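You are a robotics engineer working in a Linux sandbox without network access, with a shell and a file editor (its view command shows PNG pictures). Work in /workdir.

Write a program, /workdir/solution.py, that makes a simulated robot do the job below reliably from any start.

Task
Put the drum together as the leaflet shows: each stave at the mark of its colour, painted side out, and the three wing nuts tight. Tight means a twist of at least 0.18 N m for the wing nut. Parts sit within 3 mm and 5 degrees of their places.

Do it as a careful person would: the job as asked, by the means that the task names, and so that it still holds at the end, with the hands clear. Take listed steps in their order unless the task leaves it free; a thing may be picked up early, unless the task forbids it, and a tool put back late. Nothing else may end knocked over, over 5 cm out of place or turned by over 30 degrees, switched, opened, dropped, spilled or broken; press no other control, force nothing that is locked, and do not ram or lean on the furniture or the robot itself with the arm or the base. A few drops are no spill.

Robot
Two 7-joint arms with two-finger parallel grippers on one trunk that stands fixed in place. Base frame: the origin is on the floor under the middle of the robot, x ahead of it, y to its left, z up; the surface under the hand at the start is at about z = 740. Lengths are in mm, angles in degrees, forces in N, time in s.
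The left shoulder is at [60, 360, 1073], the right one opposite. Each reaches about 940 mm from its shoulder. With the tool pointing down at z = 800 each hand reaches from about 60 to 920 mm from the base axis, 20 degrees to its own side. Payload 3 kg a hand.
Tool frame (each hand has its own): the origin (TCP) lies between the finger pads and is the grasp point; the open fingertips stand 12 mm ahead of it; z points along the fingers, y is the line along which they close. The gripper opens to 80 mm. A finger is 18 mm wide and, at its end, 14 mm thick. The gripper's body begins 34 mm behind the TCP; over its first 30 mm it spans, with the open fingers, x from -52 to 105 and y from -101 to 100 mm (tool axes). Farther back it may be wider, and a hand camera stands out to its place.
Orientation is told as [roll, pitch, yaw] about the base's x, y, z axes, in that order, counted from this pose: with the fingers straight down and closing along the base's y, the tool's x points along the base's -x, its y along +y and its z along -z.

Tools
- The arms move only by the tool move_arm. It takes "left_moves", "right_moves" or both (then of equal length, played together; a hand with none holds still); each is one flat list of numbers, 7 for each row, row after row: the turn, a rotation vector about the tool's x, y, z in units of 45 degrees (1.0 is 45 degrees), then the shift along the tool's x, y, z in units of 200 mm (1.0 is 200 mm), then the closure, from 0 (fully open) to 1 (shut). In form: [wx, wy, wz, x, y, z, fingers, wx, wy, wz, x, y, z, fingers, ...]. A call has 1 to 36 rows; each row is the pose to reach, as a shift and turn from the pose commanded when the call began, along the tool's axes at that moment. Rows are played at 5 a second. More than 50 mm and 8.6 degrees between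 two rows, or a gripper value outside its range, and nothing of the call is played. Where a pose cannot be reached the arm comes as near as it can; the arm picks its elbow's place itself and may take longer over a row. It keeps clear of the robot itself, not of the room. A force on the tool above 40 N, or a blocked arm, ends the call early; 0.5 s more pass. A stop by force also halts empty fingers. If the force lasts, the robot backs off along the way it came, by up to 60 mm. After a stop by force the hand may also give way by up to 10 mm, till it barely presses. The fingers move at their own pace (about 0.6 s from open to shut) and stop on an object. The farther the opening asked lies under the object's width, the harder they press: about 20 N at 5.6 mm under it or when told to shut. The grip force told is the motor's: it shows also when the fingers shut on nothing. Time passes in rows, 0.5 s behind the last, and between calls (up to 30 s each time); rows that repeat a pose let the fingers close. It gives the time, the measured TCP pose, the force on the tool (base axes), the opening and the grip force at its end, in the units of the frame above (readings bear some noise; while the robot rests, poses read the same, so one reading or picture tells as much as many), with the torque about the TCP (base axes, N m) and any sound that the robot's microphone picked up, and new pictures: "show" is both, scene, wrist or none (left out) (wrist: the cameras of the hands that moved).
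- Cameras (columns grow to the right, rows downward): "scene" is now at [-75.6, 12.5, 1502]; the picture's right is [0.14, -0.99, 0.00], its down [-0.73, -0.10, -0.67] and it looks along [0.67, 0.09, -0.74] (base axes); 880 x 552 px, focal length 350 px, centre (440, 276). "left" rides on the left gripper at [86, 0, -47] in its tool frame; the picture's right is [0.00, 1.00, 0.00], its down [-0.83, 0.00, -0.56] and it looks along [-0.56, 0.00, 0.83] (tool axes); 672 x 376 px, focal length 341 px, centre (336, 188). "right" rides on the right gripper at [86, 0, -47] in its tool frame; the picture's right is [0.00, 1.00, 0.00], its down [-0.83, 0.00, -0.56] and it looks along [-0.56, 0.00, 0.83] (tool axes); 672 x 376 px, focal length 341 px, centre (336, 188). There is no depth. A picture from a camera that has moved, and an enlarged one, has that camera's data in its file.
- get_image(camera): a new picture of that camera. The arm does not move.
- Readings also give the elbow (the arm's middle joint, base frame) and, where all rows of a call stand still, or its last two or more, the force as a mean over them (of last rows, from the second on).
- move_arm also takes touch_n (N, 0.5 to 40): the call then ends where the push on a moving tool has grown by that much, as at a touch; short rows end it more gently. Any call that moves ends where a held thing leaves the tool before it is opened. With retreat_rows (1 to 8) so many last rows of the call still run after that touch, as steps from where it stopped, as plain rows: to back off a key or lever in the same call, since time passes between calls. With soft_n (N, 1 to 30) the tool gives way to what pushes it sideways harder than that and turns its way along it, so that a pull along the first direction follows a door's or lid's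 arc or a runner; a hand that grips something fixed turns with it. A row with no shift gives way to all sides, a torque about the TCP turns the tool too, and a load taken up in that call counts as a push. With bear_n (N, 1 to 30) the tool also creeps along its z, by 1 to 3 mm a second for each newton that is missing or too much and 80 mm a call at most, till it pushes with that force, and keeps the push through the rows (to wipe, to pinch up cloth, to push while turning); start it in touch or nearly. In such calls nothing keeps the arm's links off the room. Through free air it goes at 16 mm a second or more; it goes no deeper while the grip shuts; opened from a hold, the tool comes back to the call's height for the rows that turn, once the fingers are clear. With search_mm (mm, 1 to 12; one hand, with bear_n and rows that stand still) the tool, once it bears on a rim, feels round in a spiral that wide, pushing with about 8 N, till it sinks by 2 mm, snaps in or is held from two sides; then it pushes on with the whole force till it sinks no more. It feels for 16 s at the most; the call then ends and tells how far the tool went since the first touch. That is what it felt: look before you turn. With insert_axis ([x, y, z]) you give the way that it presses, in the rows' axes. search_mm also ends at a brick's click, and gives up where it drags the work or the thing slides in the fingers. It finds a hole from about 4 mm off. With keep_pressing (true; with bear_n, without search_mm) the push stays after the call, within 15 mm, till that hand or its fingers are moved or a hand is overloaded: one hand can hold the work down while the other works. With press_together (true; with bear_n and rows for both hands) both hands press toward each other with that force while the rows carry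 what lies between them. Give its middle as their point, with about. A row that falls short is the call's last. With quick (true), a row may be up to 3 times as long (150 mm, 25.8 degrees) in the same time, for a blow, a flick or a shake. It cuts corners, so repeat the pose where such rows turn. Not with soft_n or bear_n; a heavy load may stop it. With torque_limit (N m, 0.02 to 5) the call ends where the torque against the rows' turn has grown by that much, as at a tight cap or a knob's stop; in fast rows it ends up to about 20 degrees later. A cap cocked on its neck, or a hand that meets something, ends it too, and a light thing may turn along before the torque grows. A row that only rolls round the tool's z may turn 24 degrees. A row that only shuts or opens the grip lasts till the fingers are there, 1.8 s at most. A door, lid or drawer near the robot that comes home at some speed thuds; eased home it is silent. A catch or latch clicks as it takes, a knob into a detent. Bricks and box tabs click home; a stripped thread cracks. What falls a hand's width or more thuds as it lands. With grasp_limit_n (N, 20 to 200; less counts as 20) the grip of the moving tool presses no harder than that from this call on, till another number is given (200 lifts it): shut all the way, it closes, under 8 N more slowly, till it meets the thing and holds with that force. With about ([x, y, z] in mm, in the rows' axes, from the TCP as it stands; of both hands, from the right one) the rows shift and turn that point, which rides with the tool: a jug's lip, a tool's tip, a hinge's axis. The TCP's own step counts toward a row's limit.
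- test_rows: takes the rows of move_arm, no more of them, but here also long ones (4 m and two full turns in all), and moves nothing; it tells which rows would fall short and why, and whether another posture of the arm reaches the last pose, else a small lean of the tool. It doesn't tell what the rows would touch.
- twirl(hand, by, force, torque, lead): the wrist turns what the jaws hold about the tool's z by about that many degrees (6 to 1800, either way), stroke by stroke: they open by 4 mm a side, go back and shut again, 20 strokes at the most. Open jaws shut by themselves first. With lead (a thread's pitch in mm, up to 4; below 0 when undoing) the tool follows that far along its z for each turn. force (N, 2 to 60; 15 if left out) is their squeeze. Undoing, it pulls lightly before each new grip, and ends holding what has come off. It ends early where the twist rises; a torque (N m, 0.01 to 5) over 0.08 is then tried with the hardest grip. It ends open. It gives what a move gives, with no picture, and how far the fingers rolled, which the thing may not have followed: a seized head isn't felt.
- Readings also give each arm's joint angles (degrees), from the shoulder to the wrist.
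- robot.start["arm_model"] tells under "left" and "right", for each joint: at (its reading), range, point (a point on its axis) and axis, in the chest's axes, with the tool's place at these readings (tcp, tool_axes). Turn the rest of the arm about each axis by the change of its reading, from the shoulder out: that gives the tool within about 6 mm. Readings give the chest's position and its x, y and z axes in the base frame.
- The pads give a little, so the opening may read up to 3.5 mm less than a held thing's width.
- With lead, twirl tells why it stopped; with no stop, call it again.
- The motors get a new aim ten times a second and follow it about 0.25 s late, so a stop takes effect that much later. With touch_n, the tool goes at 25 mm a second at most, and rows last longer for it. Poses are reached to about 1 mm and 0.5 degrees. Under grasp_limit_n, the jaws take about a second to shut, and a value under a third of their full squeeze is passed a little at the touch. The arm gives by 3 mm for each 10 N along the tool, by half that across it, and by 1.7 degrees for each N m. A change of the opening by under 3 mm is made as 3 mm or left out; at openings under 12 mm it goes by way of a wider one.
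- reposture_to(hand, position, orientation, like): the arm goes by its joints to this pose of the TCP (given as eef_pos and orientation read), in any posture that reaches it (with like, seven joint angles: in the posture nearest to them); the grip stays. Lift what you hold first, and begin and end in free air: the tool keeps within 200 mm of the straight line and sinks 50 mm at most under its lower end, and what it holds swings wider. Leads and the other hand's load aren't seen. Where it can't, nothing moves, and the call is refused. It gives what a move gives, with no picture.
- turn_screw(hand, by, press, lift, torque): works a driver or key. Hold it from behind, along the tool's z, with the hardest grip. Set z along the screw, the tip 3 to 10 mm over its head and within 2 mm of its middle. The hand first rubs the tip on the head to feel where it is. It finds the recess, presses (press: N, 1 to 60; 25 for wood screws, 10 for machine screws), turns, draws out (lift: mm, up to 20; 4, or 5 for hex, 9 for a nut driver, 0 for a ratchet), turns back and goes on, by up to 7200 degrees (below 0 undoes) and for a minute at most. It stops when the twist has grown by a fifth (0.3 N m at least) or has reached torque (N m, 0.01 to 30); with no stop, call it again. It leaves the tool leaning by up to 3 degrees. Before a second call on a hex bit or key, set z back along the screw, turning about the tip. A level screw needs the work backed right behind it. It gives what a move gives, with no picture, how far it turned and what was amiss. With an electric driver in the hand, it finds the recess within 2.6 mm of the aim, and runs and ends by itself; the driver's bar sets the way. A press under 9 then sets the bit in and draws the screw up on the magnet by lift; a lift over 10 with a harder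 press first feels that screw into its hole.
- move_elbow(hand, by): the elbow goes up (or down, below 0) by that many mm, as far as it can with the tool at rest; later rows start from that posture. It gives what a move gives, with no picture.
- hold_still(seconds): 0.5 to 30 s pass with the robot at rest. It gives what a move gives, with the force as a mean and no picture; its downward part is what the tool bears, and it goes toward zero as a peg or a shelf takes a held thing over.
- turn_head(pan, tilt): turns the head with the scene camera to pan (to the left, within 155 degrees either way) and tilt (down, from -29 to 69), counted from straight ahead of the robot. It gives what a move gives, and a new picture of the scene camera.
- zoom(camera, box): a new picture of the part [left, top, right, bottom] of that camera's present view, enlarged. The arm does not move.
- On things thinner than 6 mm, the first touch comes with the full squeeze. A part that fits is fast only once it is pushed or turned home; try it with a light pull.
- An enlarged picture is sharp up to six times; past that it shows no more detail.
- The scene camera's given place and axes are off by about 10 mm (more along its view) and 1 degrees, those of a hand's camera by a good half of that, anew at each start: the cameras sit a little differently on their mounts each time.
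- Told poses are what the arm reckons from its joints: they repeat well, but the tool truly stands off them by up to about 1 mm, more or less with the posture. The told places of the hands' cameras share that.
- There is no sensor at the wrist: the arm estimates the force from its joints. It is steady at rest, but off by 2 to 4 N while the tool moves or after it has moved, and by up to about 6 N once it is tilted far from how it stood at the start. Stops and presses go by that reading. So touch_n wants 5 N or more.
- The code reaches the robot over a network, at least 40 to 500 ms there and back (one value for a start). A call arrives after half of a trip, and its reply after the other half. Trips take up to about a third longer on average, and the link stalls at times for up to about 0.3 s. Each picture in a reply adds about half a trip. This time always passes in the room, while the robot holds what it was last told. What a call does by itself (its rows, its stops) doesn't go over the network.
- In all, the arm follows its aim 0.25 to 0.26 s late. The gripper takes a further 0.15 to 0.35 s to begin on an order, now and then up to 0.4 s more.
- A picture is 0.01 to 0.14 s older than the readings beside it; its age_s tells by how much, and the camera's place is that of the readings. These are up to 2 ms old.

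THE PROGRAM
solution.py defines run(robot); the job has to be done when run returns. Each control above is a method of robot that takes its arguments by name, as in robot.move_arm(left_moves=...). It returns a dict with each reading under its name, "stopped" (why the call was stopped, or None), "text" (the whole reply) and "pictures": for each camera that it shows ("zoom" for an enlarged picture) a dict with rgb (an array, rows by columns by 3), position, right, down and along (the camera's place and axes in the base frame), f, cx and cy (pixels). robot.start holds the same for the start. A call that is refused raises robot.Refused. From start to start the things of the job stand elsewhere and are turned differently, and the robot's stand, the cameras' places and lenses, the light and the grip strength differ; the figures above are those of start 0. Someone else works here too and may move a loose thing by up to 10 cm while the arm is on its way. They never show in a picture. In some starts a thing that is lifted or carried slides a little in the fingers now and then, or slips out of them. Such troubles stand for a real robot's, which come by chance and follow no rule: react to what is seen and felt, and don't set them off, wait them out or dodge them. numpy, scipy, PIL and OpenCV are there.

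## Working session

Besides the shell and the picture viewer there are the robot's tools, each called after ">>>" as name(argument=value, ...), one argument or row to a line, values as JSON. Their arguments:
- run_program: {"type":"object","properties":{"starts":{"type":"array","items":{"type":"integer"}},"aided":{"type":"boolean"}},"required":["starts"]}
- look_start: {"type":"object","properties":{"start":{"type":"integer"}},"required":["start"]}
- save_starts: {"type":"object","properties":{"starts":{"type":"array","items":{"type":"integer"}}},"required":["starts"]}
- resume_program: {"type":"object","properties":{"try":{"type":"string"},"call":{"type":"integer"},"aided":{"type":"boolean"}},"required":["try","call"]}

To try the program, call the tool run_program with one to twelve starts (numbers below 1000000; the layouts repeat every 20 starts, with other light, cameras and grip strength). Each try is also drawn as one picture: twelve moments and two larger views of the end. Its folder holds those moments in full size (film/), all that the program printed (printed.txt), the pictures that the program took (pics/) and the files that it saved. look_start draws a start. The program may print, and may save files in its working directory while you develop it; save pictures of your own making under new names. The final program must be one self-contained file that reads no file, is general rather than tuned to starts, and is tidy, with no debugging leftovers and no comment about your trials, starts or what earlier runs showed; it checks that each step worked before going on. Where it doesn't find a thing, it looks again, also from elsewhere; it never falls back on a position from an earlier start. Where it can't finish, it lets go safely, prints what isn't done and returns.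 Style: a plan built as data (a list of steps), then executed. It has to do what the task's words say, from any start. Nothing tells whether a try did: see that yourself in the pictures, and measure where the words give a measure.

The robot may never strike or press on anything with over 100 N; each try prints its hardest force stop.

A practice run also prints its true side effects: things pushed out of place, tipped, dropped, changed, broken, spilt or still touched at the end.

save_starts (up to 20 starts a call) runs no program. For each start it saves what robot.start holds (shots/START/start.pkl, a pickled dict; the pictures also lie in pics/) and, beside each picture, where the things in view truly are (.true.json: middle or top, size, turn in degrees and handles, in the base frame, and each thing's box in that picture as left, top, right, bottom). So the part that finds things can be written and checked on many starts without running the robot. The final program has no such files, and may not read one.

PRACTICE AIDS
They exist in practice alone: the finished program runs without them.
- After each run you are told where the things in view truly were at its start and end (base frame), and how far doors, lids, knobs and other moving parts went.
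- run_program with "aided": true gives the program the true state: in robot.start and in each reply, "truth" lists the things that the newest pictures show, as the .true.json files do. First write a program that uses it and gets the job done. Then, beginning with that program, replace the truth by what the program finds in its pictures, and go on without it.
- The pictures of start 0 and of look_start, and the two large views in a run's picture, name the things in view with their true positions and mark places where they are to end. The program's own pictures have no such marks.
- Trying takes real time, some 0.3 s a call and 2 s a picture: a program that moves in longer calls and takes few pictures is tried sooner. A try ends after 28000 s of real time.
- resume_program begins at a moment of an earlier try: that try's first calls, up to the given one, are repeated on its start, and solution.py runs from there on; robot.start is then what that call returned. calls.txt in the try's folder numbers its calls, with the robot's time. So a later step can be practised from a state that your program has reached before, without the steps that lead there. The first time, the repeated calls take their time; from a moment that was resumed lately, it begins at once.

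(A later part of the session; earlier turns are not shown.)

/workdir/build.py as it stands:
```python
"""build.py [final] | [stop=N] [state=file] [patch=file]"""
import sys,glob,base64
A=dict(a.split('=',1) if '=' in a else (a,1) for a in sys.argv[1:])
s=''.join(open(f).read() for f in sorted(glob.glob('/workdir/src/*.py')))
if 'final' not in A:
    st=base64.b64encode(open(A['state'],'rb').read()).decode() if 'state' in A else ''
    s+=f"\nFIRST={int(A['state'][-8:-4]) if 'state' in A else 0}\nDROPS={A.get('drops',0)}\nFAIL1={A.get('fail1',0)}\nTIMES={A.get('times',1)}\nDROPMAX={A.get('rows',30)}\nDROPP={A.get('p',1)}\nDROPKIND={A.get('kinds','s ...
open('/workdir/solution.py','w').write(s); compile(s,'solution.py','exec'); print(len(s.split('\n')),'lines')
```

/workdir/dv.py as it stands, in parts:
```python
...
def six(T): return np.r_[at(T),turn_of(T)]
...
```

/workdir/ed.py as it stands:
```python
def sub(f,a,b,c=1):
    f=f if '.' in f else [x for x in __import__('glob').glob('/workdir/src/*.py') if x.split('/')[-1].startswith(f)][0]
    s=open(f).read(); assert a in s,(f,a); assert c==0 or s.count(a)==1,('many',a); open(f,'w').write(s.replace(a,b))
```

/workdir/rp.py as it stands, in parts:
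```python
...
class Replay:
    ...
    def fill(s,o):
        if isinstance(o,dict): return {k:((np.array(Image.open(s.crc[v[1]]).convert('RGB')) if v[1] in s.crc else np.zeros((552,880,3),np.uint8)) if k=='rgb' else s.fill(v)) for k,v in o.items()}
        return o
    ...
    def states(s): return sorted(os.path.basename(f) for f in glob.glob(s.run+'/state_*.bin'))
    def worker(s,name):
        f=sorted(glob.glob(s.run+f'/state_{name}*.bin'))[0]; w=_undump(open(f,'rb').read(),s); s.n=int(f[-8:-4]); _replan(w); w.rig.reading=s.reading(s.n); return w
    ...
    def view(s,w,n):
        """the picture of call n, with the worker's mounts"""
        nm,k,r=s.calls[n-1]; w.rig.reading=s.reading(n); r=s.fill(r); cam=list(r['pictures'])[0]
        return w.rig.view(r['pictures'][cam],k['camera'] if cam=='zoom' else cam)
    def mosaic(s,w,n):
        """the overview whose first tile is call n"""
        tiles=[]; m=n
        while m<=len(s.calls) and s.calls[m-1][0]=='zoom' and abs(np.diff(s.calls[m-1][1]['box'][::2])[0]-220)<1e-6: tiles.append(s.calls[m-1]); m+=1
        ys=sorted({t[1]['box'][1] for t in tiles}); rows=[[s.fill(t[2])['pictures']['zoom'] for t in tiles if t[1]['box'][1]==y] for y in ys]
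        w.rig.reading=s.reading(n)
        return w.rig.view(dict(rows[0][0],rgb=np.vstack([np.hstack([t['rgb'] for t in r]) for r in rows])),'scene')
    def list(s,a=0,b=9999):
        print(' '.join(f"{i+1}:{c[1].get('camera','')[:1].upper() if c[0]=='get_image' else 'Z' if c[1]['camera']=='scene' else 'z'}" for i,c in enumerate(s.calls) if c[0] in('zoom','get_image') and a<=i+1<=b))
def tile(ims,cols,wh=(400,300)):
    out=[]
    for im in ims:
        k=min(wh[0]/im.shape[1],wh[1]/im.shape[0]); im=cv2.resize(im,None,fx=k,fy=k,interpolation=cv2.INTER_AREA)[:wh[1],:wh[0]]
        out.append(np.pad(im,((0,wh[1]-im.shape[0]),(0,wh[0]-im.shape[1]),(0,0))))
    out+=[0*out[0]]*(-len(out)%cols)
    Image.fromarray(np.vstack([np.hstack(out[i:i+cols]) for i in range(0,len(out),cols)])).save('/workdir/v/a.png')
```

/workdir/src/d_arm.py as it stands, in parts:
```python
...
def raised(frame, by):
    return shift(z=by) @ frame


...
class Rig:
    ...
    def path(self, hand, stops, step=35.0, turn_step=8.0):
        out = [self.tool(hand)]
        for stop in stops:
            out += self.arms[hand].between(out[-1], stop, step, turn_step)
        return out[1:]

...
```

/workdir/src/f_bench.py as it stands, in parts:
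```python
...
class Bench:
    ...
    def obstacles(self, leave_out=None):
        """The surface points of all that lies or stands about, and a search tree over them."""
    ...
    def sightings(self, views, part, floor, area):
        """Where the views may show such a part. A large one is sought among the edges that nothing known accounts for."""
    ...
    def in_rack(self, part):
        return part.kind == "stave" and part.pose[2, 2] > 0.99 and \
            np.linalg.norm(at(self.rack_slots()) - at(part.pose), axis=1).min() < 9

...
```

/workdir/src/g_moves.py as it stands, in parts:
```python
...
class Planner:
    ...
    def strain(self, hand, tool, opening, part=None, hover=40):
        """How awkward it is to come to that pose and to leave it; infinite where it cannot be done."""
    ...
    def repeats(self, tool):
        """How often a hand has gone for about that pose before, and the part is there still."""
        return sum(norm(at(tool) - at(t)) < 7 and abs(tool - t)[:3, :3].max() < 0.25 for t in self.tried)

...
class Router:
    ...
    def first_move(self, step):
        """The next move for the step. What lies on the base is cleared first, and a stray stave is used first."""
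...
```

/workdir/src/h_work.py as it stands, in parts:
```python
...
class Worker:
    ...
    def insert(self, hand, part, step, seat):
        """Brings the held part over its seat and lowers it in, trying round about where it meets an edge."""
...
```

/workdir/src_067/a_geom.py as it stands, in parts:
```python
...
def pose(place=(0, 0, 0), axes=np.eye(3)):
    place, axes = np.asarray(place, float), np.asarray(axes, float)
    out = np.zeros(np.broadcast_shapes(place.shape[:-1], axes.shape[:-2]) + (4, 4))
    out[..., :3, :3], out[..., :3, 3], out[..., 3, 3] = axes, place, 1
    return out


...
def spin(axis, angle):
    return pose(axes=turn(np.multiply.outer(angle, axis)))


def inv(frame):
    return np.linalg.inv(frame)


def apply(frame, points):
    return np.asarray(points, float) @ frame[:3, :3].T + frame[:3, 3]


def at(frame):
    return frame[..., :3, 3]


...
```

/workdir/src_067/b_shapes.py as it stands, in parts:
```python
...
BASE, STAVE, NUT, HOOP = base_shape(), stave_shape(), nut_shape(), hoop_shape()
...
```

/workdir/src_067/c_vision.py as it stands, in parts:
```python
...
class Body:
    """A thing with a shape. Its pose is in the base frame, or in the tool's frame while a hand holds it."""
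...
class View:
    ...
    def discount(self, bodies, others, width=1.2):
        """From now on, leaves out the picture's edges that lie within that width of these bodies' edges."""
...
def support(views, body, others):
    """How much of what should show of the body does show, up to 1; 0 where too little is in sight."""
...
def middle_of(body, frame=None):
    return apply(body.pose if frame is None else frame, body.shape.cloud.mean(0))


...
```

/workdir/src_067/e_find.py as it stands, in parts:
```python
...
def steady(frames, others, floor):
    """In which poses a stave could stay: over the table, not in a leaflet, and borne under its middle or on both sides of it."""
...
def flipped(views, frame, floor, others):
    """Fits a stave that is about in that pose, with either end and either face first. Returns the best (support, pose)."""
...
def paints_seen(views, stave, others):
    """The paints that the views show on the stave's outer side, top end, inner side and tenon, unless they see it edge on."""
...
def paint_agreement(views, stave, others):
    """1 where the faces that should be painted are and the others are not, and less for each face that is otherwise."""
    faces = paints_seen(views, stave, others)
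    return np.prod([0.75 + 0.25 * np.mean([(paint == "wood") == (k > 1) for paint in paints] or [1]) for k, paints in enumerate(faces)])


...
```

```bash
cd /workdir && grep -E "CMP|pull_tight|TROUBLE|==" runs/068_start166/log.txt | cut -c1-170 | head -70; grep -c reposture runs/068_start166/calls.txt
```

```text
== step 19 tightening of the nuts call 694 t 1342.7
  CMP 399 [(0.57, 0.29, array([581.7, 166.5])), (0.59, 0.28, array([581.7, 167. ]))] wrist 70
  CMP 399 [(0.57, -0.0, array([581.6, 166.6])), (0.57, 0.06, array([582. , 166.8]))] wrist 60
  CMP 399 [(0.6, 0.14, array([581.7, 166.5])), (0.54, 0.24, array([581.9, 166.2]))] wrist 29
  CMP 397 [(0.6, 0.16, array([582. , 166.4])), (0.57, 0.16, array([582.1, 166.4]))] wrist 49
  CMP 398 [(0.6, 0.03, array([582. , 166.3])), (0.54, 0.22, array([582.6, 166.2]))] wrist 29
  CMP 398 [(0.59, -0.01, array([581.8, 166.3])), (0.5, -0.0, array([582.2, 165.9]))] wrist 18
  CMP 398 [(0.54, -0.05, array([582.9, 166.3])), (0.57, -0.38, array([581. , 165.3]))] wrist -92
  CMP 397 [(0.54, 0.02, array([582.8, 166.4])), (0.58, -0.25, array([581.2, 165.5]))] wrist -109
  CMP 397 [(0.55, -0.11, array([582.7, 166.4])), (0.58, -0.19, array([580.6, 166.1]))] wrist -118
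  CMP 397 [(0.56, -0.07, array([582.6, 166.5])), (0.57, -0.14, array([580.7, 165.8]))] wrist -128
  CMP 399 [(0.55, -0.01, array([582.4, 166.5])), (0.56, 0.13, array([580.7, 166.1]))] wrist -137
  CMP 399 [(0.54, 0.08, array([582.7, 166.4])), (0.55, -0.79, array([582.8, 165.9]))] wrist 43
  CMP 397 [(0.55, -0.22, array([582.6, 166.6])), (0.51, -0.88, array([582.5, 166.2]))] wrist 38
  CMP 401 [(0.57, 0.23, array([582.5, 166.4])), (0.51, -0.65, array([582.2, 166. ]))] wrist 32
  CMP 397 [(0.56, -0.08, array([582.5, 166.5])), (0.5, -1.08, array([582.3, 165.5]))] wrist 22
  CMP 399 [(0.57, 0.01, array([582.4, 166.5])), (0.51, -1.04, array([582.3, 165.2]))] wrist 15
  CMP 399 [(0.56, 0.05, array([582.3, 166.4])), (0.48, -0.99, array([581.8, 165.2]))] wrist 7
  CMP 398 [(0.57, 0.03, array([582.2, 166.4])), (0.49, -1.01, array([581.8, 165.7]))] wrist 2
  CMP 397 [(0.55, 0.42, array([582. , 166.5])), (0.48, -0.61, array([581.5, 165.3]))] wrist -3
  CMP 398 [(0.56, -0.1, array([582.2, 166.8])), (0.43, -0.97, array([581.6, 165.6]))] wrist -8
  CMP 398 [(0.56, 1.16, array([581.9, 168.1])), (0.43, 0.18, array([581.6, 167. ]))] wrist -13
  pull_tight left 622.8369263010239 [680.54 152.13 930.34   0.    -0.    35.69] idle -0.08 (65.6s)
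  CMP 403 [(0.51, 0.14, array([583.1, 167.4])), (0.6, -0.09, array([583.2, 167. ]))] wrist 27
  CMP 404 [(0.53, -0.35, array([583.2, 167.7])), (0.61, -0.37, array([583.2, 167.5]))] wrist 17
  CMP 400 [(0.54, -0.02, array([583.1, 167.8])), (0.63, 0.07, array([581.4, 167.4]))] wrist -73
  CMP 400 [(0.54, 0.04, array([583.1, 167.8])), (0.65, 0.01, array([581.3, 167.4]))] wrist -89
  CMP 400 [(0.53, -0.04, array([582.8, 167.8])), (0.57, -0.09, array([581.4, 167.8]))] wrist -100
  CMP 400 [(0.56, 0.02, array([582.8, 167.8])), (0.5, 0.35, array([580.6, 168.1]))] wrist -110
  CMP 400 [(0.55, -0.02, array([582.8, 167.8])), (0.53, -2.52, array([585.5, 170.1]))] wrist -130
  CMP 400 [(0.54, 0.02, array([582.7, 167.8])), (0.56, 0.54, array([580.2, 168.8]))] wrist -147
  CMP 400 [(0.57, 0.01, array([582.9, 167.8])), (0.63, 0.12, array([583. , 168.2]))] wrist 33
  CMP 400 [(0.56, -0.04, array([582.7, 167.8])), (0.6, -0.05, array([582.7, 167.9]))] wrist 15
  CMP 400 [(0.55, -0.01, array([582.6, 167.8])), (0.61, -0.01, array([582.6, 167.9]))] wrist 3
  CMP 394 [(0.56, 0.0, array([582.6, 167.9])), (0.62, 0.1, array([582.6, 167.5]))] wrist -9
  CMP 394 [(0.56, 0.18, array([582.5, 168.1])), (0.6, 0.36, array([582.1, 167.6]))] wrist -21
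  CMP 403 [(0.54, 0.3, array([582.9, 168.3])), (0.59, 0.49, array([582.1, 168. ]))] wrist -60
  CMP 404 [(0.56, 0.06, array([582.9, 168.1])), (0.64, 0.18, array([581.7, 167.8]))] wrist -76
  CMP 403 [(0.56, -0.01, array([582.9, 168.2])), (0.64, 0.11, array([581.5, 168. ]))] wrist -87
  CMP 403 [(0.56, 0.03, array([582.8, 168.1])), (0.6, 0.08, array([581.7, 168.2]))] wrist -96
  CMP 403 [(0.53, 0.1, array([583.1, 167.7])), (0.54, 0.45, array([580.3, 167.5]))] wrist -106
  CMP 403 [(0.57, -0.05, array([582.8, 167.9])), (0.53, 0.33, array([580.8, 168.2]))] wrist -115
  CMP 403 [(0.55, 0.08, array([582.9, 167.8])), (0.62, 0.53, array([580.2, 168.3]))] wrist -134
  CMP 403 [(0.55, -0.17, array([582.2, 168.5])), (0.66, -0.09, array([582.3, 169.6]))] wrist 46
  CMP 403 [(0.58, 0.02, array([582.3, 168.2])), (0.63, 0.11, array([582.9, 169.2]))] wrist 36
  CMP 403 [(0.57, 0.07, array([582.5, 168. ])), (0.61, 0.13, array([582.8, 168.7]))] wrist 30
  CMP 403 [(0.56, 0.01, array([582.3, 168. ])), (0.62, 0.2, array([582.9, 168.1]))] wrist 23
  CMP 403 [(0.56, 0.01, array([582.3, 168. ])), (0.61, 0.2, array([582.9, 168.5]))] wrist 16
  CMP 403 [(0.59, 0.16, array([582.4, 168.2])), (0.58, 0.09, array([583. , 168.6]))] wrist 9
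  CMP 401 [(0.59, 0.02, array([582.4, 168.2])), (0.6, 0.14, array([583. , 168.4]))] wrist 2
  CMP 394 [(0.57, 0.16, array([582.4, 168.6])), (0.6, 0.26, array([582.7, 168.6]))] wrist -9
  CMP 397 [(0.58, 0.7, array([582.9, 168.2])), (0.58, 0.75, array([583.2, 168.4]))] wrist -20
  CMP 402 [(0.42, 1.95, array([584.6, 166.1])), (0.42, 0.67, array([584.4, 164.3]))] wrist -24
  pull_tight left 412.7215498234293 [556.11 260.65 930.49  -0.    -0.    31.92] idle -0.07 (87.7s)
  CMP 406 [(0.57, -0.24, array([586.7, 165.6])), (0.58, -0.03, array([586.7, 166.6]))] wrist 78
  CMP 414 [(0.58, 0.07, array([586.3, 165.5])), (0.6, 0.18, array([586.4, 166. ]))] wrist 68
  CMP 414 [(0.59, -0.01, array([586.2, 165.3])), (0.49, 0.53, array([584.1, 166.3]))] wrist -142
  CMP 414 [(0.59, -0.03, array([586.2, 165.2])), (0.56, 0.17, array([586. , 165.1]))] wrist 38
  CMP 414 [(0.6, 0.05, array([586.1, 165.2])), (0.55, 0.08, array([585.8, 165.3]))] wrist 22
  CMP 411 [(0.6, 0.04, array([585.9, 165.1])), (0.54, 0.26, array([585.9, 165. ]))] wrist 6
  CMP 399 [(0.6, -0.06, array([585.9, 165.1])), (0.6, 0.07, array([585.2, 165.2]))] wrist -7
  CMP 410 [(0.59, 0.01, array([585.9, 165.1])), (0.54, 0.06, array([584.7, 165.5]))] wrist -22
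  CMP 414 [(0.59, -0.05, array([586.1, 165.3])), (0.53, 0.25, array([584.8, 165.1]))] wrist -41
  CMP 415 [(0.6, -0.02, array([586., 165.])), (0.51, 0.24, array([584.8, 165.2]))] wrist -47
  CMP 414 [(0.61, -0.06, array([586.2, 165.1])), (0.51, 0.2, array([585. , 165.2]))] wrist -53
  CMP 413 [(0.6, -0.03, array([586.3, 165.1])), (0.52, 0.22, array([585. , 165.3]))] wrist -59
  CMP 413 [(0.6, -0.04, array([586.3, 165. ])), (0.56, 0.18, array([584.9, 165.3]))] wrist -67
  CMP 413 [(0.61, 0.01, array([586.3, 164.8])), (0.56, 0.24, array([584.9, 165.4]))] wrist -72
  CMP 413 [(0.61, 0.02, array([586.1, 164.7])), (0.58, 0.23, array([584.9, 165.3]))] wrist -77
  CMP 413 [(0.61, -0.11, array([586.5, 165. ])), (0.58, 0.36, array([585.4, 165.4]))] wrist -84
1
```

```bash
cd /workdir && python build.py && python ls2.py 067_start165 0 46 | cut -c1-200; sed -n 165,200p src/e_find.py; python - <<'E'
import sys; sys.path.insert(0,'/workdir')
from rp import *
R=Replay('067_start165'); print(R.states()[:14]); R.list(60,150)
E
```

```text
2911 lines
149
S ring 1 area [640 60] [(0.55 [525 -210 750]) (0.36 [712 -196 750]) (0
id  ring [525 -209 740 -0 -0 1] z [-0.01 0 1] y [-0.02 1 -0]
S hoop 1 area [640 60] [(0.77 [533 260 749]) (0.37 [704 -198 750]) (0
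id  hoop [533 260 740 -0 0 29] z [0 0 1] y [-0.5 0.87 -0]
S head 1 area [640 60] [(0.57 [712 -200 750]) (0.43 [711 -193 750]) (0
id  head [711 -199 740 -0 0 0] z [0.01 0 1] y [-0 1 -0]
S buffer 1 area [640 60] [(0.84 [507 -331 746]) (0.84 [583 -322 746]) (0
id  buffer [506 -330 740 -0 0 174] z [-0 0 1] y [-0.09 -1 0]
id  buffer [583 -321 739 -0 0 49] z [-0 0 1] y [-0.77 0.64 -0]
id  buffer [571 -360 740 0 0 34] z [0.01 -0.01 1] y [-0.56 0.83 0.01]
S nut 1 area [640 60] [(0.58 [676 -320 748]) (0.56 [914 -279 748]) (0
id  nut [674 -311 748 59 74 -60] z [0.22 -0.98 0.01] y [0.98 0.22 -0]
id  nut [916 -287 748 -81 60 81] z [-0.29 0.96 -0.01] y [-0.96 -0.29 -0]
id  nut [635 -385 748 -113 26 111] z [-0.9 0.44 -0.02] y [-0.44 -0.9 -0.01]
== step 0 red call 26 t 41.0
MV red [715 356 880 0 0 93] 2.41 left grasp [0 0 -4 0 12 0] seat
== step 1 red call 47 t 93.3
MV red [769 203 880 0 0 93] 1.79 left grasp [0 0 -4 -19 0 179] seat
== step 2 red call 70 t 130.3
MV red [811 283 880 0 0 93] 2.48 left grasp [0 0 -4 -19 0 179] seat
!! TROUBLE the red slipped from the fingers
== survey call 78 t 144.4
S 3 area [630 5] [(0.23 [874 110 769]) (0.2 [760 285 814]) (0.1
S 3 area [779 239] [(0.59 [772 280 826]) (0.24 [719 489 762]) (0.
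S 6 area [772 280] [(0.64 [755 280 817]) (0.61 [772 280 826]) (0.
id  [754 278 888 -11 -12 95] z [-0.26 -0.03 0.97] y [-0.96 -0.1 -0.26]
== step 2 red call 106 t 214.1
MV red [755 278 889 -11 -13 95] 3.64 left grasp [0 8 -3 28 -27 87] ('stage' [425 -67 788 -52 -58 83])
== survey call 122 t 275.8
S 3 area [630 5] [(0.33 [485 -58 748]) (0.33 [485 -58 748]) (0.
S 6 area [485 -58] [(0.26 [486 -58 746]) (0.26 [486 -58 746]) (0.
S 6 area [886 56] [(0.52 [721 200 816]) (0.25 [908 74 810]) (0.1
S 3 area [485 -60] [(0.35 [488 -60 748]) (0.35 [488 -60 748]) (0.
S 6 area [488 -60] [(0.32 [487 -59 747]) (0.32 [487 -59 747]) (0.
S 3 area [764 282] [(0.4 [486 -58 747]) (0.4 [486 -58 747]) (0.4
S 6 area [486 -58] [(0.29 [486 -58 746]) (0.29 [486 -58 746]) (0.
S 3 area [740 320] [(0.38 [486 -58 747]) (0.38 [486 -58 747]) (0.
S 6 area [486 -58] [(0.32 [487 -58 746]) (0.32 [487 -58 746]) (0.
S 6 area [709 461] [(0.42 [759 360 816]) (0.24 [739 366 745]) (0.
S 3 area [740 20] [(0.35 [485 -58 750]) (0.35 [485 -58 750]) (0.
S 3 area [480 320] [(0.36 [487 -58 748]) (0.36 [487 -58 748]) (0.
S 3 area [480 20] [(0.33 [488 -57 755]) (0.31 [482 -56 755]) (0.
S 3 area [740 -280] [(0.31 [487 -59 746]) (0.31 [487 -59 746]) (0.
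S 6 area [909 -220] [(0.19 [962 -322 746]) (0.17 [963 -300 744]) (0
S 3 area [480 -280] [(0.35 [486 -59 746]) (0.35 [486 -59 747]) (0.
S 6 area [542 -471] [(0.16 [573 -467 743]) (0.15 [483 -423 740]) (0


def support_in_each(views, body, frame, others):
    """How well a small part shows if each view may have it a little elsewhere, as the cameras do not quite agree."""
    probes = [Body(body.kind, body.shape, frame) for _ in views]
    counts = [len(view.showing(probe, others)) for view, probe in zip(views, probes)]
    return sum(count * sharpen([view], probe, [1.5, 1.5, 1.5, 1, 1, 1], others, (3, 1.5, 0.8)[2 * (len(views) == 1):])
               for view, probe, count in zip(views, probes, counts) if count) / max(sum(counts), 1)


def has_colour(view, body, frame):
    """Whether the view shows brass where a nut in that pose would be, or black where a buffer would."""
    points = apply(frame, 0.3 * body.shape.cloud.mean(0) + 0.7 * body.shape.cloud)
    colours, ground = (view.read(view.rgb, view.project(p)[None])[0] for p in (points, points.mean(0) + polar(26, span(180, 10))))
    red, blue = tint(colours).T
    match = (blue < -0.7) & (red < 0.6) if body.kind == "nut" else colours.max(1) < 0.62 * np.median(ground.max(1))
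    return match.mean() > 0.3


def straight_edges(views, heights, area, leaflets):
    """For each straight edge of each view that is not print: the pairs of ends that it may have at those pairs of heights."""
    for view in views:
        view.field(1)
        lines = cv2.HoughLinesP(np.uint8(view.fields[0].any(2)), 1, np.pi / 180, 20, minLineLength=28, maxLineGap=5)
        for line in np.reshape([] if lines is None else lines, (-1, 2, 2)) + 0.5:
            ends = np.stack([view.on_level(line[k], heights[:, k:k + 1]) for k in (0, 1)], 1)
            length = np.linalg.norm(ends[:, 1] - ends[:, 0], axis=1)
            ends = ends[(length > 22) & (length < 140) & ((ends[..., :2] > area[0]) & (ends[..., :2] < area[1])).all((1, 2))]
            ends = ends[~view.hidden(ends.mean(1) + 20 * unit(ends.mean(1) - at(view.pose)), leaflets)]
            if len(ends):
                yield ends


def along_edge(first, last, offsets):
    """Poses of a stave that runs along the line between two points, with those offsets from it and one end anywhere beyond."""
    slides = span(max(STAVE_LENGTH - norm(last - first), 0) / 2, 6) + STAVE_LENGTH / 2
['state_00_0026.bin', 'state_01_0047.bin', 'state_02_0070.bin', 'state_02_0106.bin', 'state_02_0467.bin', 'state_02_0589.bin', 'state_02_0715.bin', 'state_02_0827.bin', 'state_02_0927.bin', 'state_02_1041.bin', 'state_99_0078.bin', 'state_99_0122.bin', 'state_99_0333.bin', 'state_99_0467.bin']
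60:L 61:Z 70:L 73:L 80:Z 81:Z 82:Z 83:Z 84:Z 85:Z 88:L 90:L 93:L 96:L 99:L 100:z 102:L 103:z 105:L 106:z 110:L 117:L 125:Z 126:Z 127:Z 128:Z 129:Z 130:Z 133:L 136:L 140:R 141:z 143:R 144:z 146:R 147:z
```

```bash
cd /workdir && python - <<'E'
import sys; sys.path.insert(0,'/workdir')
from rp import *
R=Replay('067_start165'); w=R.worker('02_0106')
ims=[]
for c in (100,103,106,110,117,141,144,147):
    ims.append(R.fill(R.calls[c-1][2])['pictures'][list(R.calls[c-1][2]['pictures'])[0]]['rgb'])
tile(ims,3,(560,320))
E
grep -nE "# (10[7-9]|11[0-9]|12[0-2]) " runs/067_start165/log.txt | cut -c1-190; grep -E "track_held|spot" runs/067_start165/log.txt | sed -n 14,30p | cut -c1-150
```

```text
147:  # 107 l 23  t 247.2 [748.5, 262.1, 997.3] [-13.3, -2.3, -94.7] F [-0.1, 1.1, 1.4] M [-0.02, -0.16, -0.16] w 57.8 0.0 
148:  # 108 l 12  t 250.2 [751.9, 280.2, 997.1] [-0.2, -20.0, -173.9] F [-0.6, 0.9, -0.2] M [-0.1, -0.08, -0.14] w 57.8 0.0 
149:  # 109 l 3  t 251.5 [760.2, 279.4, 920.4] [-0.3, -20.0, -173.8] F [-0.6, 0.3, 0.5] M [0.06, -0.14, -0.11] w 57.8 0.0 
151:  # 111 l 2  t 253.0 [758.3, 277.4, 908.0] [0.3, -20.0, -179.4] F [1.0, 0.5, 2.1] M [0.02, 0.01, -0.1] w 57.8 0.0 
152:  # 112 l 7 {'touch_n': 7.0} t 255.0 [749.6, 278.9, 884.1] [0.3, -20.0, -179.3] F [0.0, -0.4, 1.9] M [0.12, -0.03, -0.11] w 57.8 0.1 
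153:  # 113 l 2  t 257.0 [749.5, 278.9, 883.9] [-0.2, -20.0, -179.1] F [-0.8, 0.3, 1.9] M [-0.04, -0.14, -0.19] w 46.0 30.0 
154:  # 114 l 5 {'touch_n': 14} t 258.6 [749.2, 279.2, 908.6] [-0.2, -20.0, -179.1] F [-0.4, 0.0, -0.9] M [-0.07, -0.06, -0.36] w 46.0 29.9 
155:  # 115 l 22  t 264.0 [423.6, -65.9, 1029.4] [1.5, 34.2, -174.6] F [-0.3, 1.2, -0.2] M [-0.14, 0.05, -0.1] w 46.0 29.9 
156:  # 116 l 9  t 266.5 [426.5, -65.3, 804.2] [0.7, 34.5, -174.5] F [-0.7, -0.5, -0.2] M [-0.02, -0.09, 0.0] w 46.0 29.9 
158:  # 118 l 5 {'touch_n': 7.0} t 268.8 [424.9, -67.5, 787.4] [4.1, 35.4, -171.1] F [0.5, -1.0, 0.2] M [-0.04, -0.1, 0.16] w 46.0 30.0 
159:  # 119 l 11 {'touch_n': 5} t 271.6 [425.2, -66.5, 777.2] [3.8, 34.7, -171.1] F [-0.3, 0.4, 1.6] M [-0.11, -0.07, 0.07] w 46.0 29.6 
160:  # 120 l 2  t 272.7 [425.2, -66.3, 777.8] [3.8, 34.4, -171.1] F [0.2, -0.6, -0.4] M [-0.03, 0.05, 0.06] w 46.0 29.5 
161:  # 121 l 2  t 274.1 [425.1, -66.3, 777.6] [4.0, 34.9, -171.0] F [-1.0, -1.7, -0.3] M [0.11, -0.08, 0.17] w 58.1 0.0 
162:  # 122 l 5  t 275.8 [403.4, -67.2, 808.1] [4.0, 34.9, -171.0] F [-0.5, -1.5, -1.1] M [0.14, -0.12, -0.06] w 58.1 0.0 
  spot nut 0.59 at [ 674.09 -310.94  748.37] moved [-0.12  0.1   0.  ] [0.06 0.01 0.28] (0.1s)
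  spot nut 0.58 at [ 916.78 -286.98  748.27] moved [ 0.2   0.17 -0.13] [0.36 0.08 0.69] (0.1s)
  spot nut 0.56 at [ 635.62 -385.03  748.58] moved [-0.14  0.04 -0.12] [-0.12  0.77 -0.43] (0.1s)
  spot blue stave 0.77 at [814.67 205.15 879.89] moved [-0.56  0.14  0.02] [ 0.01 -0.27 -0.65] (0.1s)
  spot white stave 0.82 at [723.54 200.3  880.04] moved [ 0.19  0.13 -0.03] [ 0.46 -1.4   0.78] (0.1s)
  spot white stave 0.4 at [768.5  282.61 879.87] moved [ 3.32  2.13 -0.05] [0.14 1.22 3.65] (0.1s)
  spot white stave 0.41 at [767.76 286.27 879.9 ] moved [ 2.58  5.79 -0.03] [-2.33  0.72  1.84] (0.2s)
  spot blue stave 0.8 at [718.85 278.22 880.  ] moved [-0.41  0.16 -0.02] [ 0.57 -1.72  0.51] (0.1s)
  spot white stave 0.67 at [807.07 360.87 879.8 ] moved [0.05 0.08 0.03] [-0.03  0.05  0.17] (0.1s)
  spot blue stave 0.79 at [760.68 358.47 879.84] moved [-0.4   0.1  -0.04] [ 0.62 -1.78  0.41] (0.1s)
  spot ring 0.73 at [ 525.45 -209.59  740.12] moved [-0.01  0.08 -0.03] [-0.08 -0.05  0.  ] (0.4s)
  spot hoop 0.79 at [533.02 260.19 740.85] moved [-0.21  0.08  0.1 ] [0.01 0.   0.01] (0.2s)
  spot head 0.6 at [ 711.89 -199.67  740.12] moved [-0.13  0.18  0.01] [ 0.02 -0.04  0.  ] (0.2s)
  spot buffer 0.86 at [ 506.53 -330.73  739.98] moved [-0.04  0.12 -0.02] [-0.01 -0.01 -0.  ] (0.1s)
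  spot buffer 0.84 at [ 583.34 -321.5   739.96] moved [-0.01  0.11 -0.02] [-0.03 -0.05 -0.  ] (0.1s)
  spot buffer 0.83 at [ 571.12 -360.63  739.98] moved [-0.02  0.11 -0.02] [-0.06 -0.06  0.  ] (0.1s)
  spot nut 0.59 at [ 674.09 -310.94  748.37] moved [-0.12  0.1   0.  ] [0.06 0.01 0.28] (0.1s)
```

View /workdir/v/a.png

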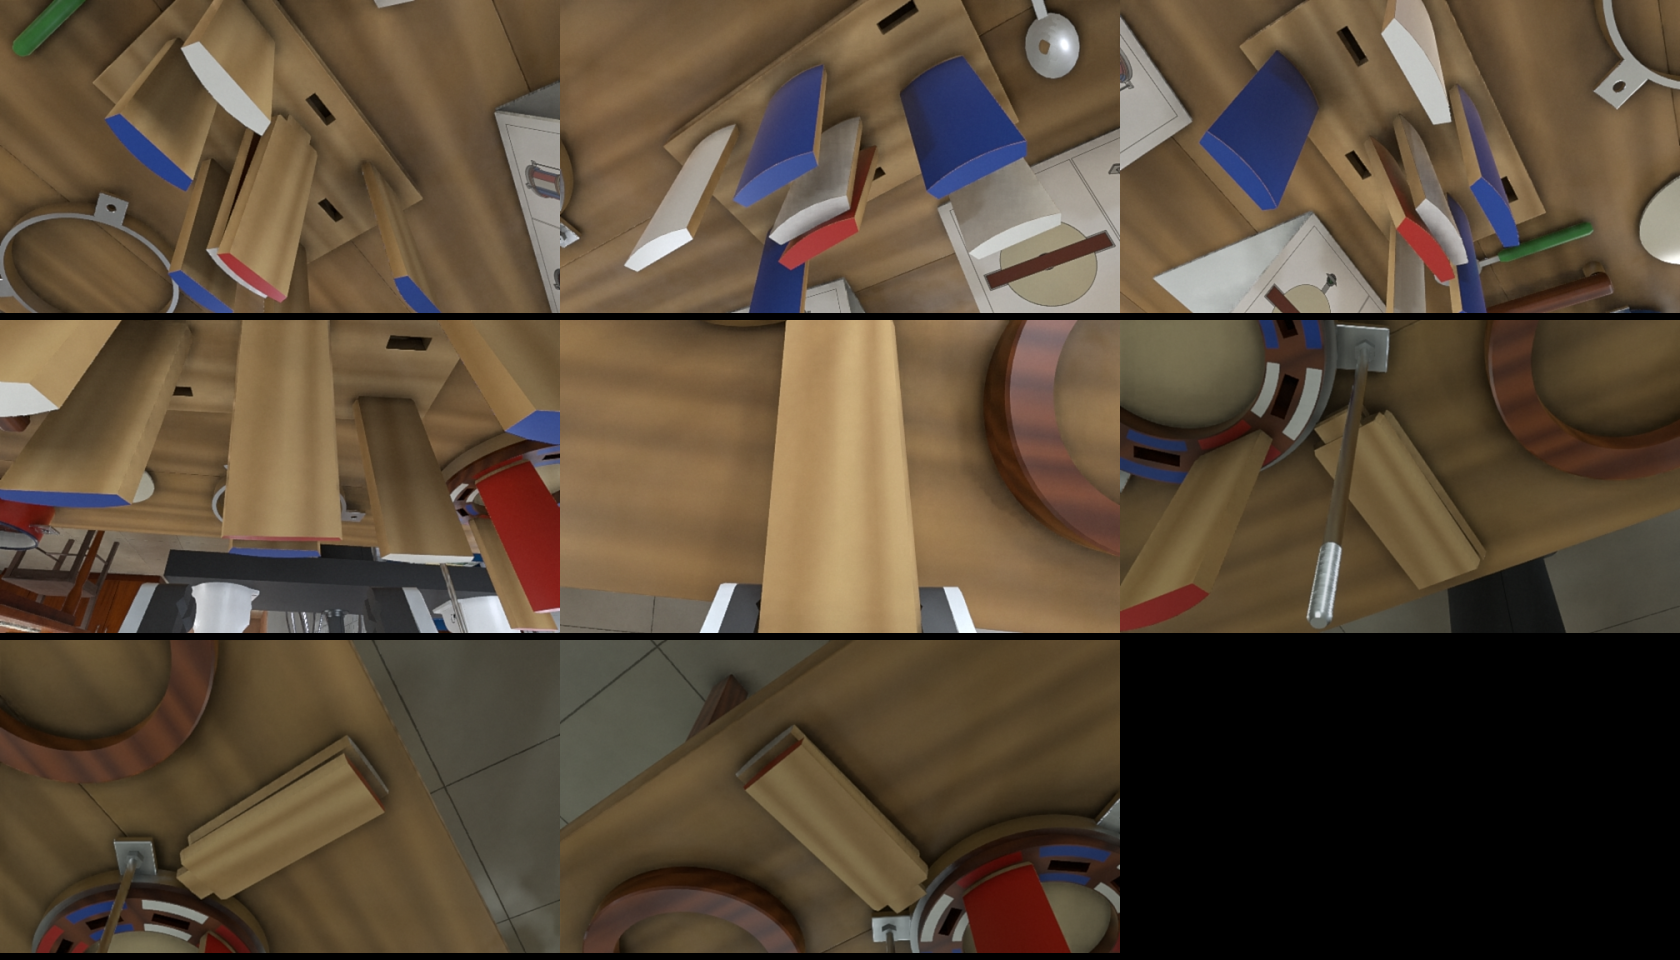

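```bash
cd /workdir && cat > t86.py <<'E'
from rp import *
R=Replay('067_start165'); w=R.worker('99_0122'); b=w.bench
ov=R.mosaic(w,125); vs=[R.view(w,c) for c in (133,136)]; cl=[R.view(w,c) for c in (141,144,147)]
for p in b.parts:
    if p.kind=='stave' and not p.placed: print(p.name,p.known,at(p.pose).round(),b.in_rack(p))
red=[p for p in b.parts if p.name=='red stave' and not p.placed][0]; red.known=False
for name,views,area in (('3',[ov]+vs,at(b.base.pose)[:2]+[[-240],[240]]),('6',cl+[ov]+vs,np.array([485,-58])+[[-91],[91]])):
    t=time.time(); f=b.sightings(views,red,b.floor,area); print(name,[(round(q,2),middle_of(red,fr).round().tolist()) for q,fr in f[:5]],time.time()-t)
    best=f[0][1]
    for v in views: v.discount(b.bodies,b.bodies)
    for dz in 6,10,14:
        q,fr=flipped(views,raised(best,dz),b.floor,b.bodies); s=Body('stave',STAVE,fr)
        print(dz,round(q,2),middle_of(red,fr).round(1),fr[:3,1].round(2),'sup',round(support(views,s,b.bodies),2),'paint',paint_agreement(views,s,b.bodies),steady(fr[None],b.bodies,b.floor),paints_seen(views,s,b.bodies))
    for v in views: v.discount([],[])
E
python t86.py 2>&1 | cut -c1-330 | tail -24
```

```text
blue stave True [815. 205. 880.] True
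white stave True [724. 200. 880.] True
red stave True [421. -67. 746.] False
white stave True [764. 284. 880.] True
blue stave True [719. 278. 880.] True
white stave True [807. 361. 880.] True
blue stave True [761. 358. 880.] True
  sightings stave 3 area [630.   5.] [(0.38, [492.0, -57.0, 751.0]), (0.33, [485.0, -58.0, 748.0]), (0.33, [485.0, -58.0, 748.0]), (0.32, [491.0, -56.0, 755.0])] (13.2s)
3 [(0.38, [492.0, -57.0, 751.0]), (0.33, [485.0, -58.0, 748.0]), (0.33, [485.0, -58.0, 748.0]), (0.32, [491.0, -56.0, 755.0]), (0.28, [881.0, -214.0, 817.0])] 11.806500434875488
6 0.27 [491.  -55.9 756.6] [ 0.13 -0.1  -0.99] sup 0.36 paint 0.75 [ True] [[], ['wood'], ['wood', 'wood', 'wood'], ['wood', 'wood']]
10 0.3 [492.5 -55.3 759.1] [ 0.05 -0.07 -1.  ] sup 0.43 paint 1.0 [False] [[], ['red'], ['wood', 'wood', 'wood'], ['wood', 'wood']]
14 0.25 [483.4 -55.8 762.4] [ 0.11 -0.06 -0.99] sup 0.36 paint 1.0 [False] [[], [], ['wood', 'wood', 'wood'], ['wood', 'wood']]
  sightings stave 6 area [485. -58.] [(0.31, [492.0, -56.0, 757.0]), (0.27, [486.0, -58.0, 746.0]), (0.27, [486.0, -58.0, 746.0]), (0.27, [486.0, -58.0, 746.0])] (21.5s)
6 [(0.31, [492.0, -56.0, 757.0]), (0.27, [486.0, -58.0, 746.0]), (0.27, [486.0, -58.0, 746.0]), (0.27, [486.0, -58.0, 746.0]), (0.14, [496.0, -54.0, 751.0])] 19.27501606941223
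6 0.31 [491.7 -55.8 757.2] [ 0.01 -0.07 -1.  ] sup 0.51 paint 0.875 [False] [[], ['wood', 'red'], ['wood', 'wood', 'wood', 'wood', 'wood', 'wood'], ['wood', 'wood', 'wood', 'wood', 'wood']]
10 0.26 [492.  -55.6 757.9] [ 0.02 -0.1  -0.99] sup 0.43 paint 0.875 [False] [[], ['wood', 'red'], ['wood', 'wood', 'wood', 'wood', 'wood', 'wood'], ['wood', 'wood', 'wood', 'wood', 'wood']]
14 0.09 [490.3 -54.9 767.4] [-0.05  0.06  1.  ] sup 0.17 paint 0.75 [False] [['wood', 'wood', 'wood', 'wood', 'wood', 'wood'], ['red', 'red'], [], ['wood', 'wood', 'wood', 'wood', 'wood']]
```

```bash
cd /workdir && cat t52.py; cat t50.py | head -40; cat t67.py
```

```text
from t50 import *
for run,s,_ in D[int(sys.argv[1])::2]:
    R,w,b,views,zs=case(run,s); st=b.missing('stave')[0]
    groups=[]
    for z in zs:
        if groups and z-groups[-1][-1]<=3 and len(groups[-1])<3 and norm(R.view(w,z).on_level(np.array([336,188.]),770)-R.view(w,groups[-1][-1]).on_level(np.array([336,188.]),770))<90: groups[-1].append(z)
        else: groups.append([z])
    for g in groups[:2]:
        close=[R.view(w,z) for z in g]; c=np.mean([v.on_level(v.size/2,775) for v in close],0)
        m=min(TR[run,s],key=lambda x:norm((x-c)[:2])); true=norm((m-c)[:2])<80; m=m if true else c; t=time.time()
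        r=b.sightings(close+views,st,b.floor,m[:2]+[[-91],[91]]); 
        print(run[9:],s,len(g),true,'%.0fs'%(time.time()-t),[(round(q,2),'T' if any(norm(m-x)<6 for x in TR[run,s]) else 't' if any(norm(m-x)<20 for x in TR[run,s]) else m.round().astype(int).tolist()) for q,m,f in clusters(r,st,2)],flush=True)
from rp import *
import rp,time,sys
D=pickle.load(open('ds.pkl','rb'))
TR={(r,s):[apply(pose(i[:3],turn(i[3:])),STAVE.cloud.mean(0)) for i in ids] for r,s,ids in D}
TR['051_start2',71]=[np.array([757,262,815.])]; TR['051_start4',404]=[np.array([547,-1,765.])]; TR['051_start5',91]+=[np.array([699,120,774.])]; TR['051_start5',684]=[np.array([488,78,745.]),np.array([703,119,767.])]
def case(run,st):
    R=Replay(run); w=R.worker('99_%04d'%st); b=w.bench; rp._LOG=open('/dev/null','w')
    n=next(i+1 for i in range(st,len(R.calls)) if R.calls[i][0]=='zoom'); ov=R.mosaic(w,n); b.track_base(ov)
    plain=[i+1 for i in range(n,len(R.calls)-1) if R.calls[i][0]=='get_image' and R.calls[i+1][0]!='zoom'][:2]
    zs=[]
    for i in range(n,len(R.calls)):
        if R.calls[i][0]=='zoom' and R.calls[i][1]['camera']!='scene': zs.append(i+1)
        if R.calls[i][0]=='zoom' and R.calls[i][1]['camera']=='scene' and i>n+12: break
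    views=[ov]+[R.view(w,c) for c in plain]
    b.review(views,[p for p in b.parts if p.known and not p.covered])
    return R,w,b,views,zs
def clusters(r,st,k=3):
    out=[]
    for q,f in r:
        m=middle_of(st,f)
        if all(norm(m-o[1])>18 for o in out): out.append((q,m,f))
    return out[:k]
if __name__=='__main__':
  for run,s,_ in D[int(sys.argv[1])::2]:
    R,w,b,views,zs=case(run,s); st=b.missing('stave')[0]; t=time.time()
    r=b.sightings(views,st,b.floor,at(b.base.pose)[:2]+[[-240],[260]])
    print(run[9:],s,len(b.missing()),'%.0fs'%(time.time()-t),[(round(q,2),'T' if any(norm(m-x)<6 for x in TR[run,s]) else 't' if any(norm(m-x)<20 for x in TR[run,s]) else m.round().astype(int).tolist()) for q,m,f in clusters(r,st)],flush=True)
from rp import *
import sys
ims=[]
for a in sys.argv[1:]:
    run,st=a.split(':')
    R=Replay(run); w=R.worker(st); n=R.n
    calls=[i+1 for i,c in enumerate(R.calls) if c[0] in('zoom','get_image') and i+1>n]
    hv=[i for i in calls if R.calls[i-1][0]=='get_image'][:2]
    vs=[R.mosaic(w,calls[0])]+[R.view(w,i) for i in hv]
    for v in vs:
        c=v.project(at(w.bench.base.pose)+90*Z); r=190*v.scale(at(w.bench.base.pose)+90*Z)
        x0,y0=np.maximum(np.int32(c-r),0); x1,y1=np.int32(c+r)
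        ims.append(v.rgb[y0:y1,x0:x1])
tile(ims,3,(460,400))
```

```bash
cd /workdir && (timeout 500 python t50.py 0 > b0.txt 2>&1 & timeout 500 python t50.py 1 > b1.txt 2>&1; wait) ; python - <<'E'
from ed import sub
sub('e_','''    touch = (points[..., 2] < floor + 10) |''','''    touch = (points[..., 2] < floor + 20) |''')
sub('e_','''    found = [flipped(views, frame, floor, others) for frame in [stave.pose] + starts]
    return sorted(found, key=lambda f: -f[0])
''','''    found = [flipped(views, frame, floor, others) for frame in [stave.pose] + starts]
    on_another = raised(max(found, key=lambda f: f[0])[1], 9)
    return sorted(found + [flipped(views, on_another, floor, others)], key=lambda f: -f[0])
''')
sub('d_','''def overhung(''','''def encloses(tool, opening, cloud):
    """Whether fingers that shut from that opening would meet a point of the cloud."""
    return bool((abs(apply(inv(tool), cloud)) < [9, opening / 2, 12]).all(1).any())


def overhung(''')
sub('g_','''        """Those of the grasps that can be made, as (cost, hand, grasp), the easiest first."""
        picks = [(grasp.cost + self.strain(hand, tool, grasp.opening, part) + self.repeats(tool), hand, grasp)
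                 for grasp in grasps for hand in HANDS for tool in [part.pose @ grasp.tool]]
        return sorted((p for p in picks if p[0] < np.inf), key=lambda p: p[0])
''','''        """Those of the grasps that can be made, as (cost, hand, grasp), the easiest first. One that takes more than the part is hard."""
        picks, cloud = [], self.bench.obstacles(part)[0]
        for grasp, hand in itertools.product(grasps, HANDS):
            tool = part.pose @ grasp.tool
            if (cost := grasp.cost + self.strain(hand, tool, grasp.opening, part)) < np.inf:
                picks.append((cost + self.repeats(tool) + 4 * encloses(tool, grasp.opening, cloud), hand, grasp))
        return sorted(picks, key=lambda p: p[0])
''')
sub('g_','itertools.product((1.4, -3, 6), (6, 114))','itertools.product((1.4, -3, 6, -7), (6, 114))')
E
python t86.py 2>&1 | cut -c1-200 | grep -E "^[36] \[";  cat b0.txt b1.txt | cut -c1-120
```

```text
3 [(0.55, [492.0, -55.0, 757.0]), (0.38, [489.0, -56.0, 764.0]), (0.33, [480.0, -57.0, 756.0]), (0.33, [485.0, -58.0, 748.0]), (0.33, [485.0, -58.0, 748.0])] 10.78163743019104
6 [(0.45, [492.0, -56.0, 757.0]), (0.45, [492.0, -56.0, 757.0]), (0.45, [492.0, -56.0, 757.0]), (0.27, [486.0, -58.0, 746.0]), (0.27, [486.0, -58.0, 746.0])] 19.735225915908813
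0 31 1 13s [(0.64, 'T'), (0.35, [835, -220, 775]), (0.25, [824, -202, 780])]
0 166 1 14s [(0.59, 'T'), (0.2, [830, -210, 775]), (0.18, [834, 148, 825])]
0 305 1 12s [(0.52, 'T'), (0.38, [820, -201, 783]), (0.34, [832, -215, 777])]
1 65 1 16s [(0.62, 'T'), (0.29, [752, -128, 773]), (0.25, [746, -153, 783])]
2 36 1 13s [(0.68, 'T'), (0.25, [770, -178, 806]), (0.18, [635, -75, 822])]
2 173 2 14s [(0.6, 'T'), (0.57, [755, 261, 817]), (0.24, [763, 139, 915])]
3 33 1 14s [(0.44, 't'), (0.2, [859, -51, 756]), (0.2, [857, -15, 756])]
3 250 1 15s [(0.5, 't'), (0.22, [749, 9, 841]), (0.21, 't')]
4 33 1 15s [(0.54, 'T'), (0.43, [666, 269, 817]), (0.21, [540, 323, 748])]
4 221 1 14s [(0.53, 'T'), (0.19, [666, 269, 839]), (0.18, [836, -69, 752])]
4 505 2 14s [(0.57, 'T'), (0.47, 'T'), (0.31, 't')]
5 91 2 13s [(0.38, 'T'), (0.33, [907, -218, 813]), (0.27, [876, -212, 805])]
0 58 1 14s [(0.59, 'T'), (0.29, [831, -210, 774]), (0.2, 't')]
0 231 1 12s [(0.49, 'T'), (0.23, [377, 142, 746]), (0.22, [804, -191, 775])]
1 36 1 13s [(0.71, 'T'), (0.23, [729, -165, 792]), (0.22, [675, 34, 831])]
1 121 1 16s [(0.65, 'T'), (0.27, [740, -97, 786]), (0.24, [741, -154, 786])]
2 71 1 13s [(0.44, 't'), (0.43, [660, 336, 824]), (0.23, [831, -178, 763])]
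2 396 1 15s [(0.57, 'T'), (0.18, [831, -178, 762]), (0.13, [664, -61, 900])]
3 175 1 14s [(0.48, 'T'), (0.13, [862, -49, 757]), (0.13, [733, 183, 833])]
3 373 1 15s [(0.58, 'T'), (0.3, [608, 112, 761]), (0.29, [602, 132, 749])]
4 124 1 16s [(0.6, 'T'), (0.41, [666, 269, 817]), (0.22, [820, 179, 755])]
4 404 1 15s [(0.48, 'T'), (0.25, [666, 284, 782]), (0.19, [673, 257, 792])]
5 32 1 13s [(0.57, 'T'), (0.3, [873, -213, 810]), (0.25, [900, -211, 808])]
5 684 2 14s [(0.67, 'T'), (0.6, 'T'), (0.37, [908, -218, 813])]
```

```bash
cd /workdir && (timeout 500 python t50.py 0 > a0.txt 2>&1 & timeout 500 python t50.py 1 > a1.txt 2>&1; wait) ; cat a0.txt a1.txt | cut -c1-120; python - <<'E' 2>&1 | tail -8 | cut -c1-220
import sys; sys.path.insert(0,'/workdir')
from rp import *
R=Replay('067_start165'); w=R.worker('02_0106')
red=[p for p in w.bench.parts if p.name=='red stave' and not p.placed][0]
for c,h,g in w.planner.picks(red)[:6]: print(round(c,2),h,six(g.tool@spin(Y,180)).round(),g.opening,g.width,encloses(red.pose@g.tool,g.opening,w.bench.obstacles(red)[0]))
w.router.first_move(w.plan[2])
E
```

```text
0 31 1 13s [(0.64, 'T'), (0.35, [835, -220, 775]), (0.25, [824, -202, 780])]
0 166 1 15s [(0.59, 'T'), (0.3, [841, -160, 770]), (0.2, [830, -210, 775])]
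0 305 1 12s [(0.52, 'T'), (0.38, [820, -201, 783]), (0.34, [832, -215, 777])]
1 65 1 15s [(0.62, 'T'), (0.29, [752, -128, 773]), (0.29, [757, -49, 772])]
2 36 1 14s [(0.68, 'T'), (0.24, [823, -157, 768]), (0.2, [858, 56, 773])]
2 173 2 14s [(0.6, 'T'), (0.57, [755, 261, 817]), (0.23, [649, 217, 770])]
3 33 1 14s [(0.44, 't'), (0.23, [843, -183, 768]), (0.17, [835, -224, 776])]
3 250 1 14s [(0.5, 't'), (0.22, [749, 9, 841]), (0.21, 't')]
4 33 1 15s [(0.54, 'T'), (0.43, [666, 269, 817]), (0.22, [801, 159, 770])]
4 221 1 15s [(0.53, 'T'), (0.22, [841, 184, 775]), (0.21, [805, 185, 766])]
4 505 2 16s [(0.57, 'T'), (0.47, 'T'), (0.31, 't')]
5 91 2 15s [(0.41, 'T'), (0.26, [870, 114, 772]), (0.26, [889, -230, 811])]
0 58 1 13s [(0.59, 'T'), (0.29, [831, -210, 774]), (0.24, [837, -150, 773])]
0 231 1 13s [(0.49, 'T'), (0.23, [377, 142, 746]), (0.22, [804, -191, 775])]
1 36 1 14s [(0.71, 'T'), (0.23, [729, -165, 792]), (0.21, [759, 36, 778])]
1 121 1 15s [(0.65, 'T'), (0.27, [740, -97, 786]), (0.24, [741, -154, 786])]
2 71 1 13s [(0.44, 't'), (0.43, [660, 336, 824]), (0.35, [860, 61, 772])]
2 396 1 15s [(0.57, 'T'), (0.35, [812, -187, 778]), (0.2, [837, -172, 760])]
3 175 1 14s [(0.49, 't'), (0.19, [839, -177, 778]), (0.18, [860, -46, 754])]
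3 373 1 14s [(0.58, 'T'), (0.3, [608, 112, 761]), (0.23, 't')]
4 124 1 15s [(0.6, 'T'), (0.41, [666, 269, 817]), (0.24, [827, 19, 806])]
4 404 1 16s [(0.26, 't'), (0.25, [666, 284, 782]), (0.21, [800, 167, 773])]
5 32 1 14s [(0.57, 'T'), (0.37, [898, -217, 809]), (0.32, [881, -213, 826])]
5 684 2 17s [(0.67, 'T'), (0.6, 'T'), (0.32, [875, -213, 809])]
2.04 left [  0.   8.  -3.  27.  28. -87.] 58 46 False
2.48 left [  0.   8.  -3.  28. -27.  87.] 58 46 False
5.4 left [  0.   6.  -5.  12.  12. -89.] 58 46 True
5.81 left [  0.   1.  -5.  12.  12. -89.] 58 46 True
5.81 left [  0.   6.  -5.  12. -12.  89.] 58 46 True
5.92 left [  0.  -7.  -5.  12.  12. -89.] 58 46 True
  first_move red stave [755. 278. 889. -11. -13.  95.] 3.64 left grasp [  0.   8.  -3.  28. -27.  87.] ('stage', [425.0, -67.0, 788.0, -52.0, -58.0, 83.0])  (2.6s)
```

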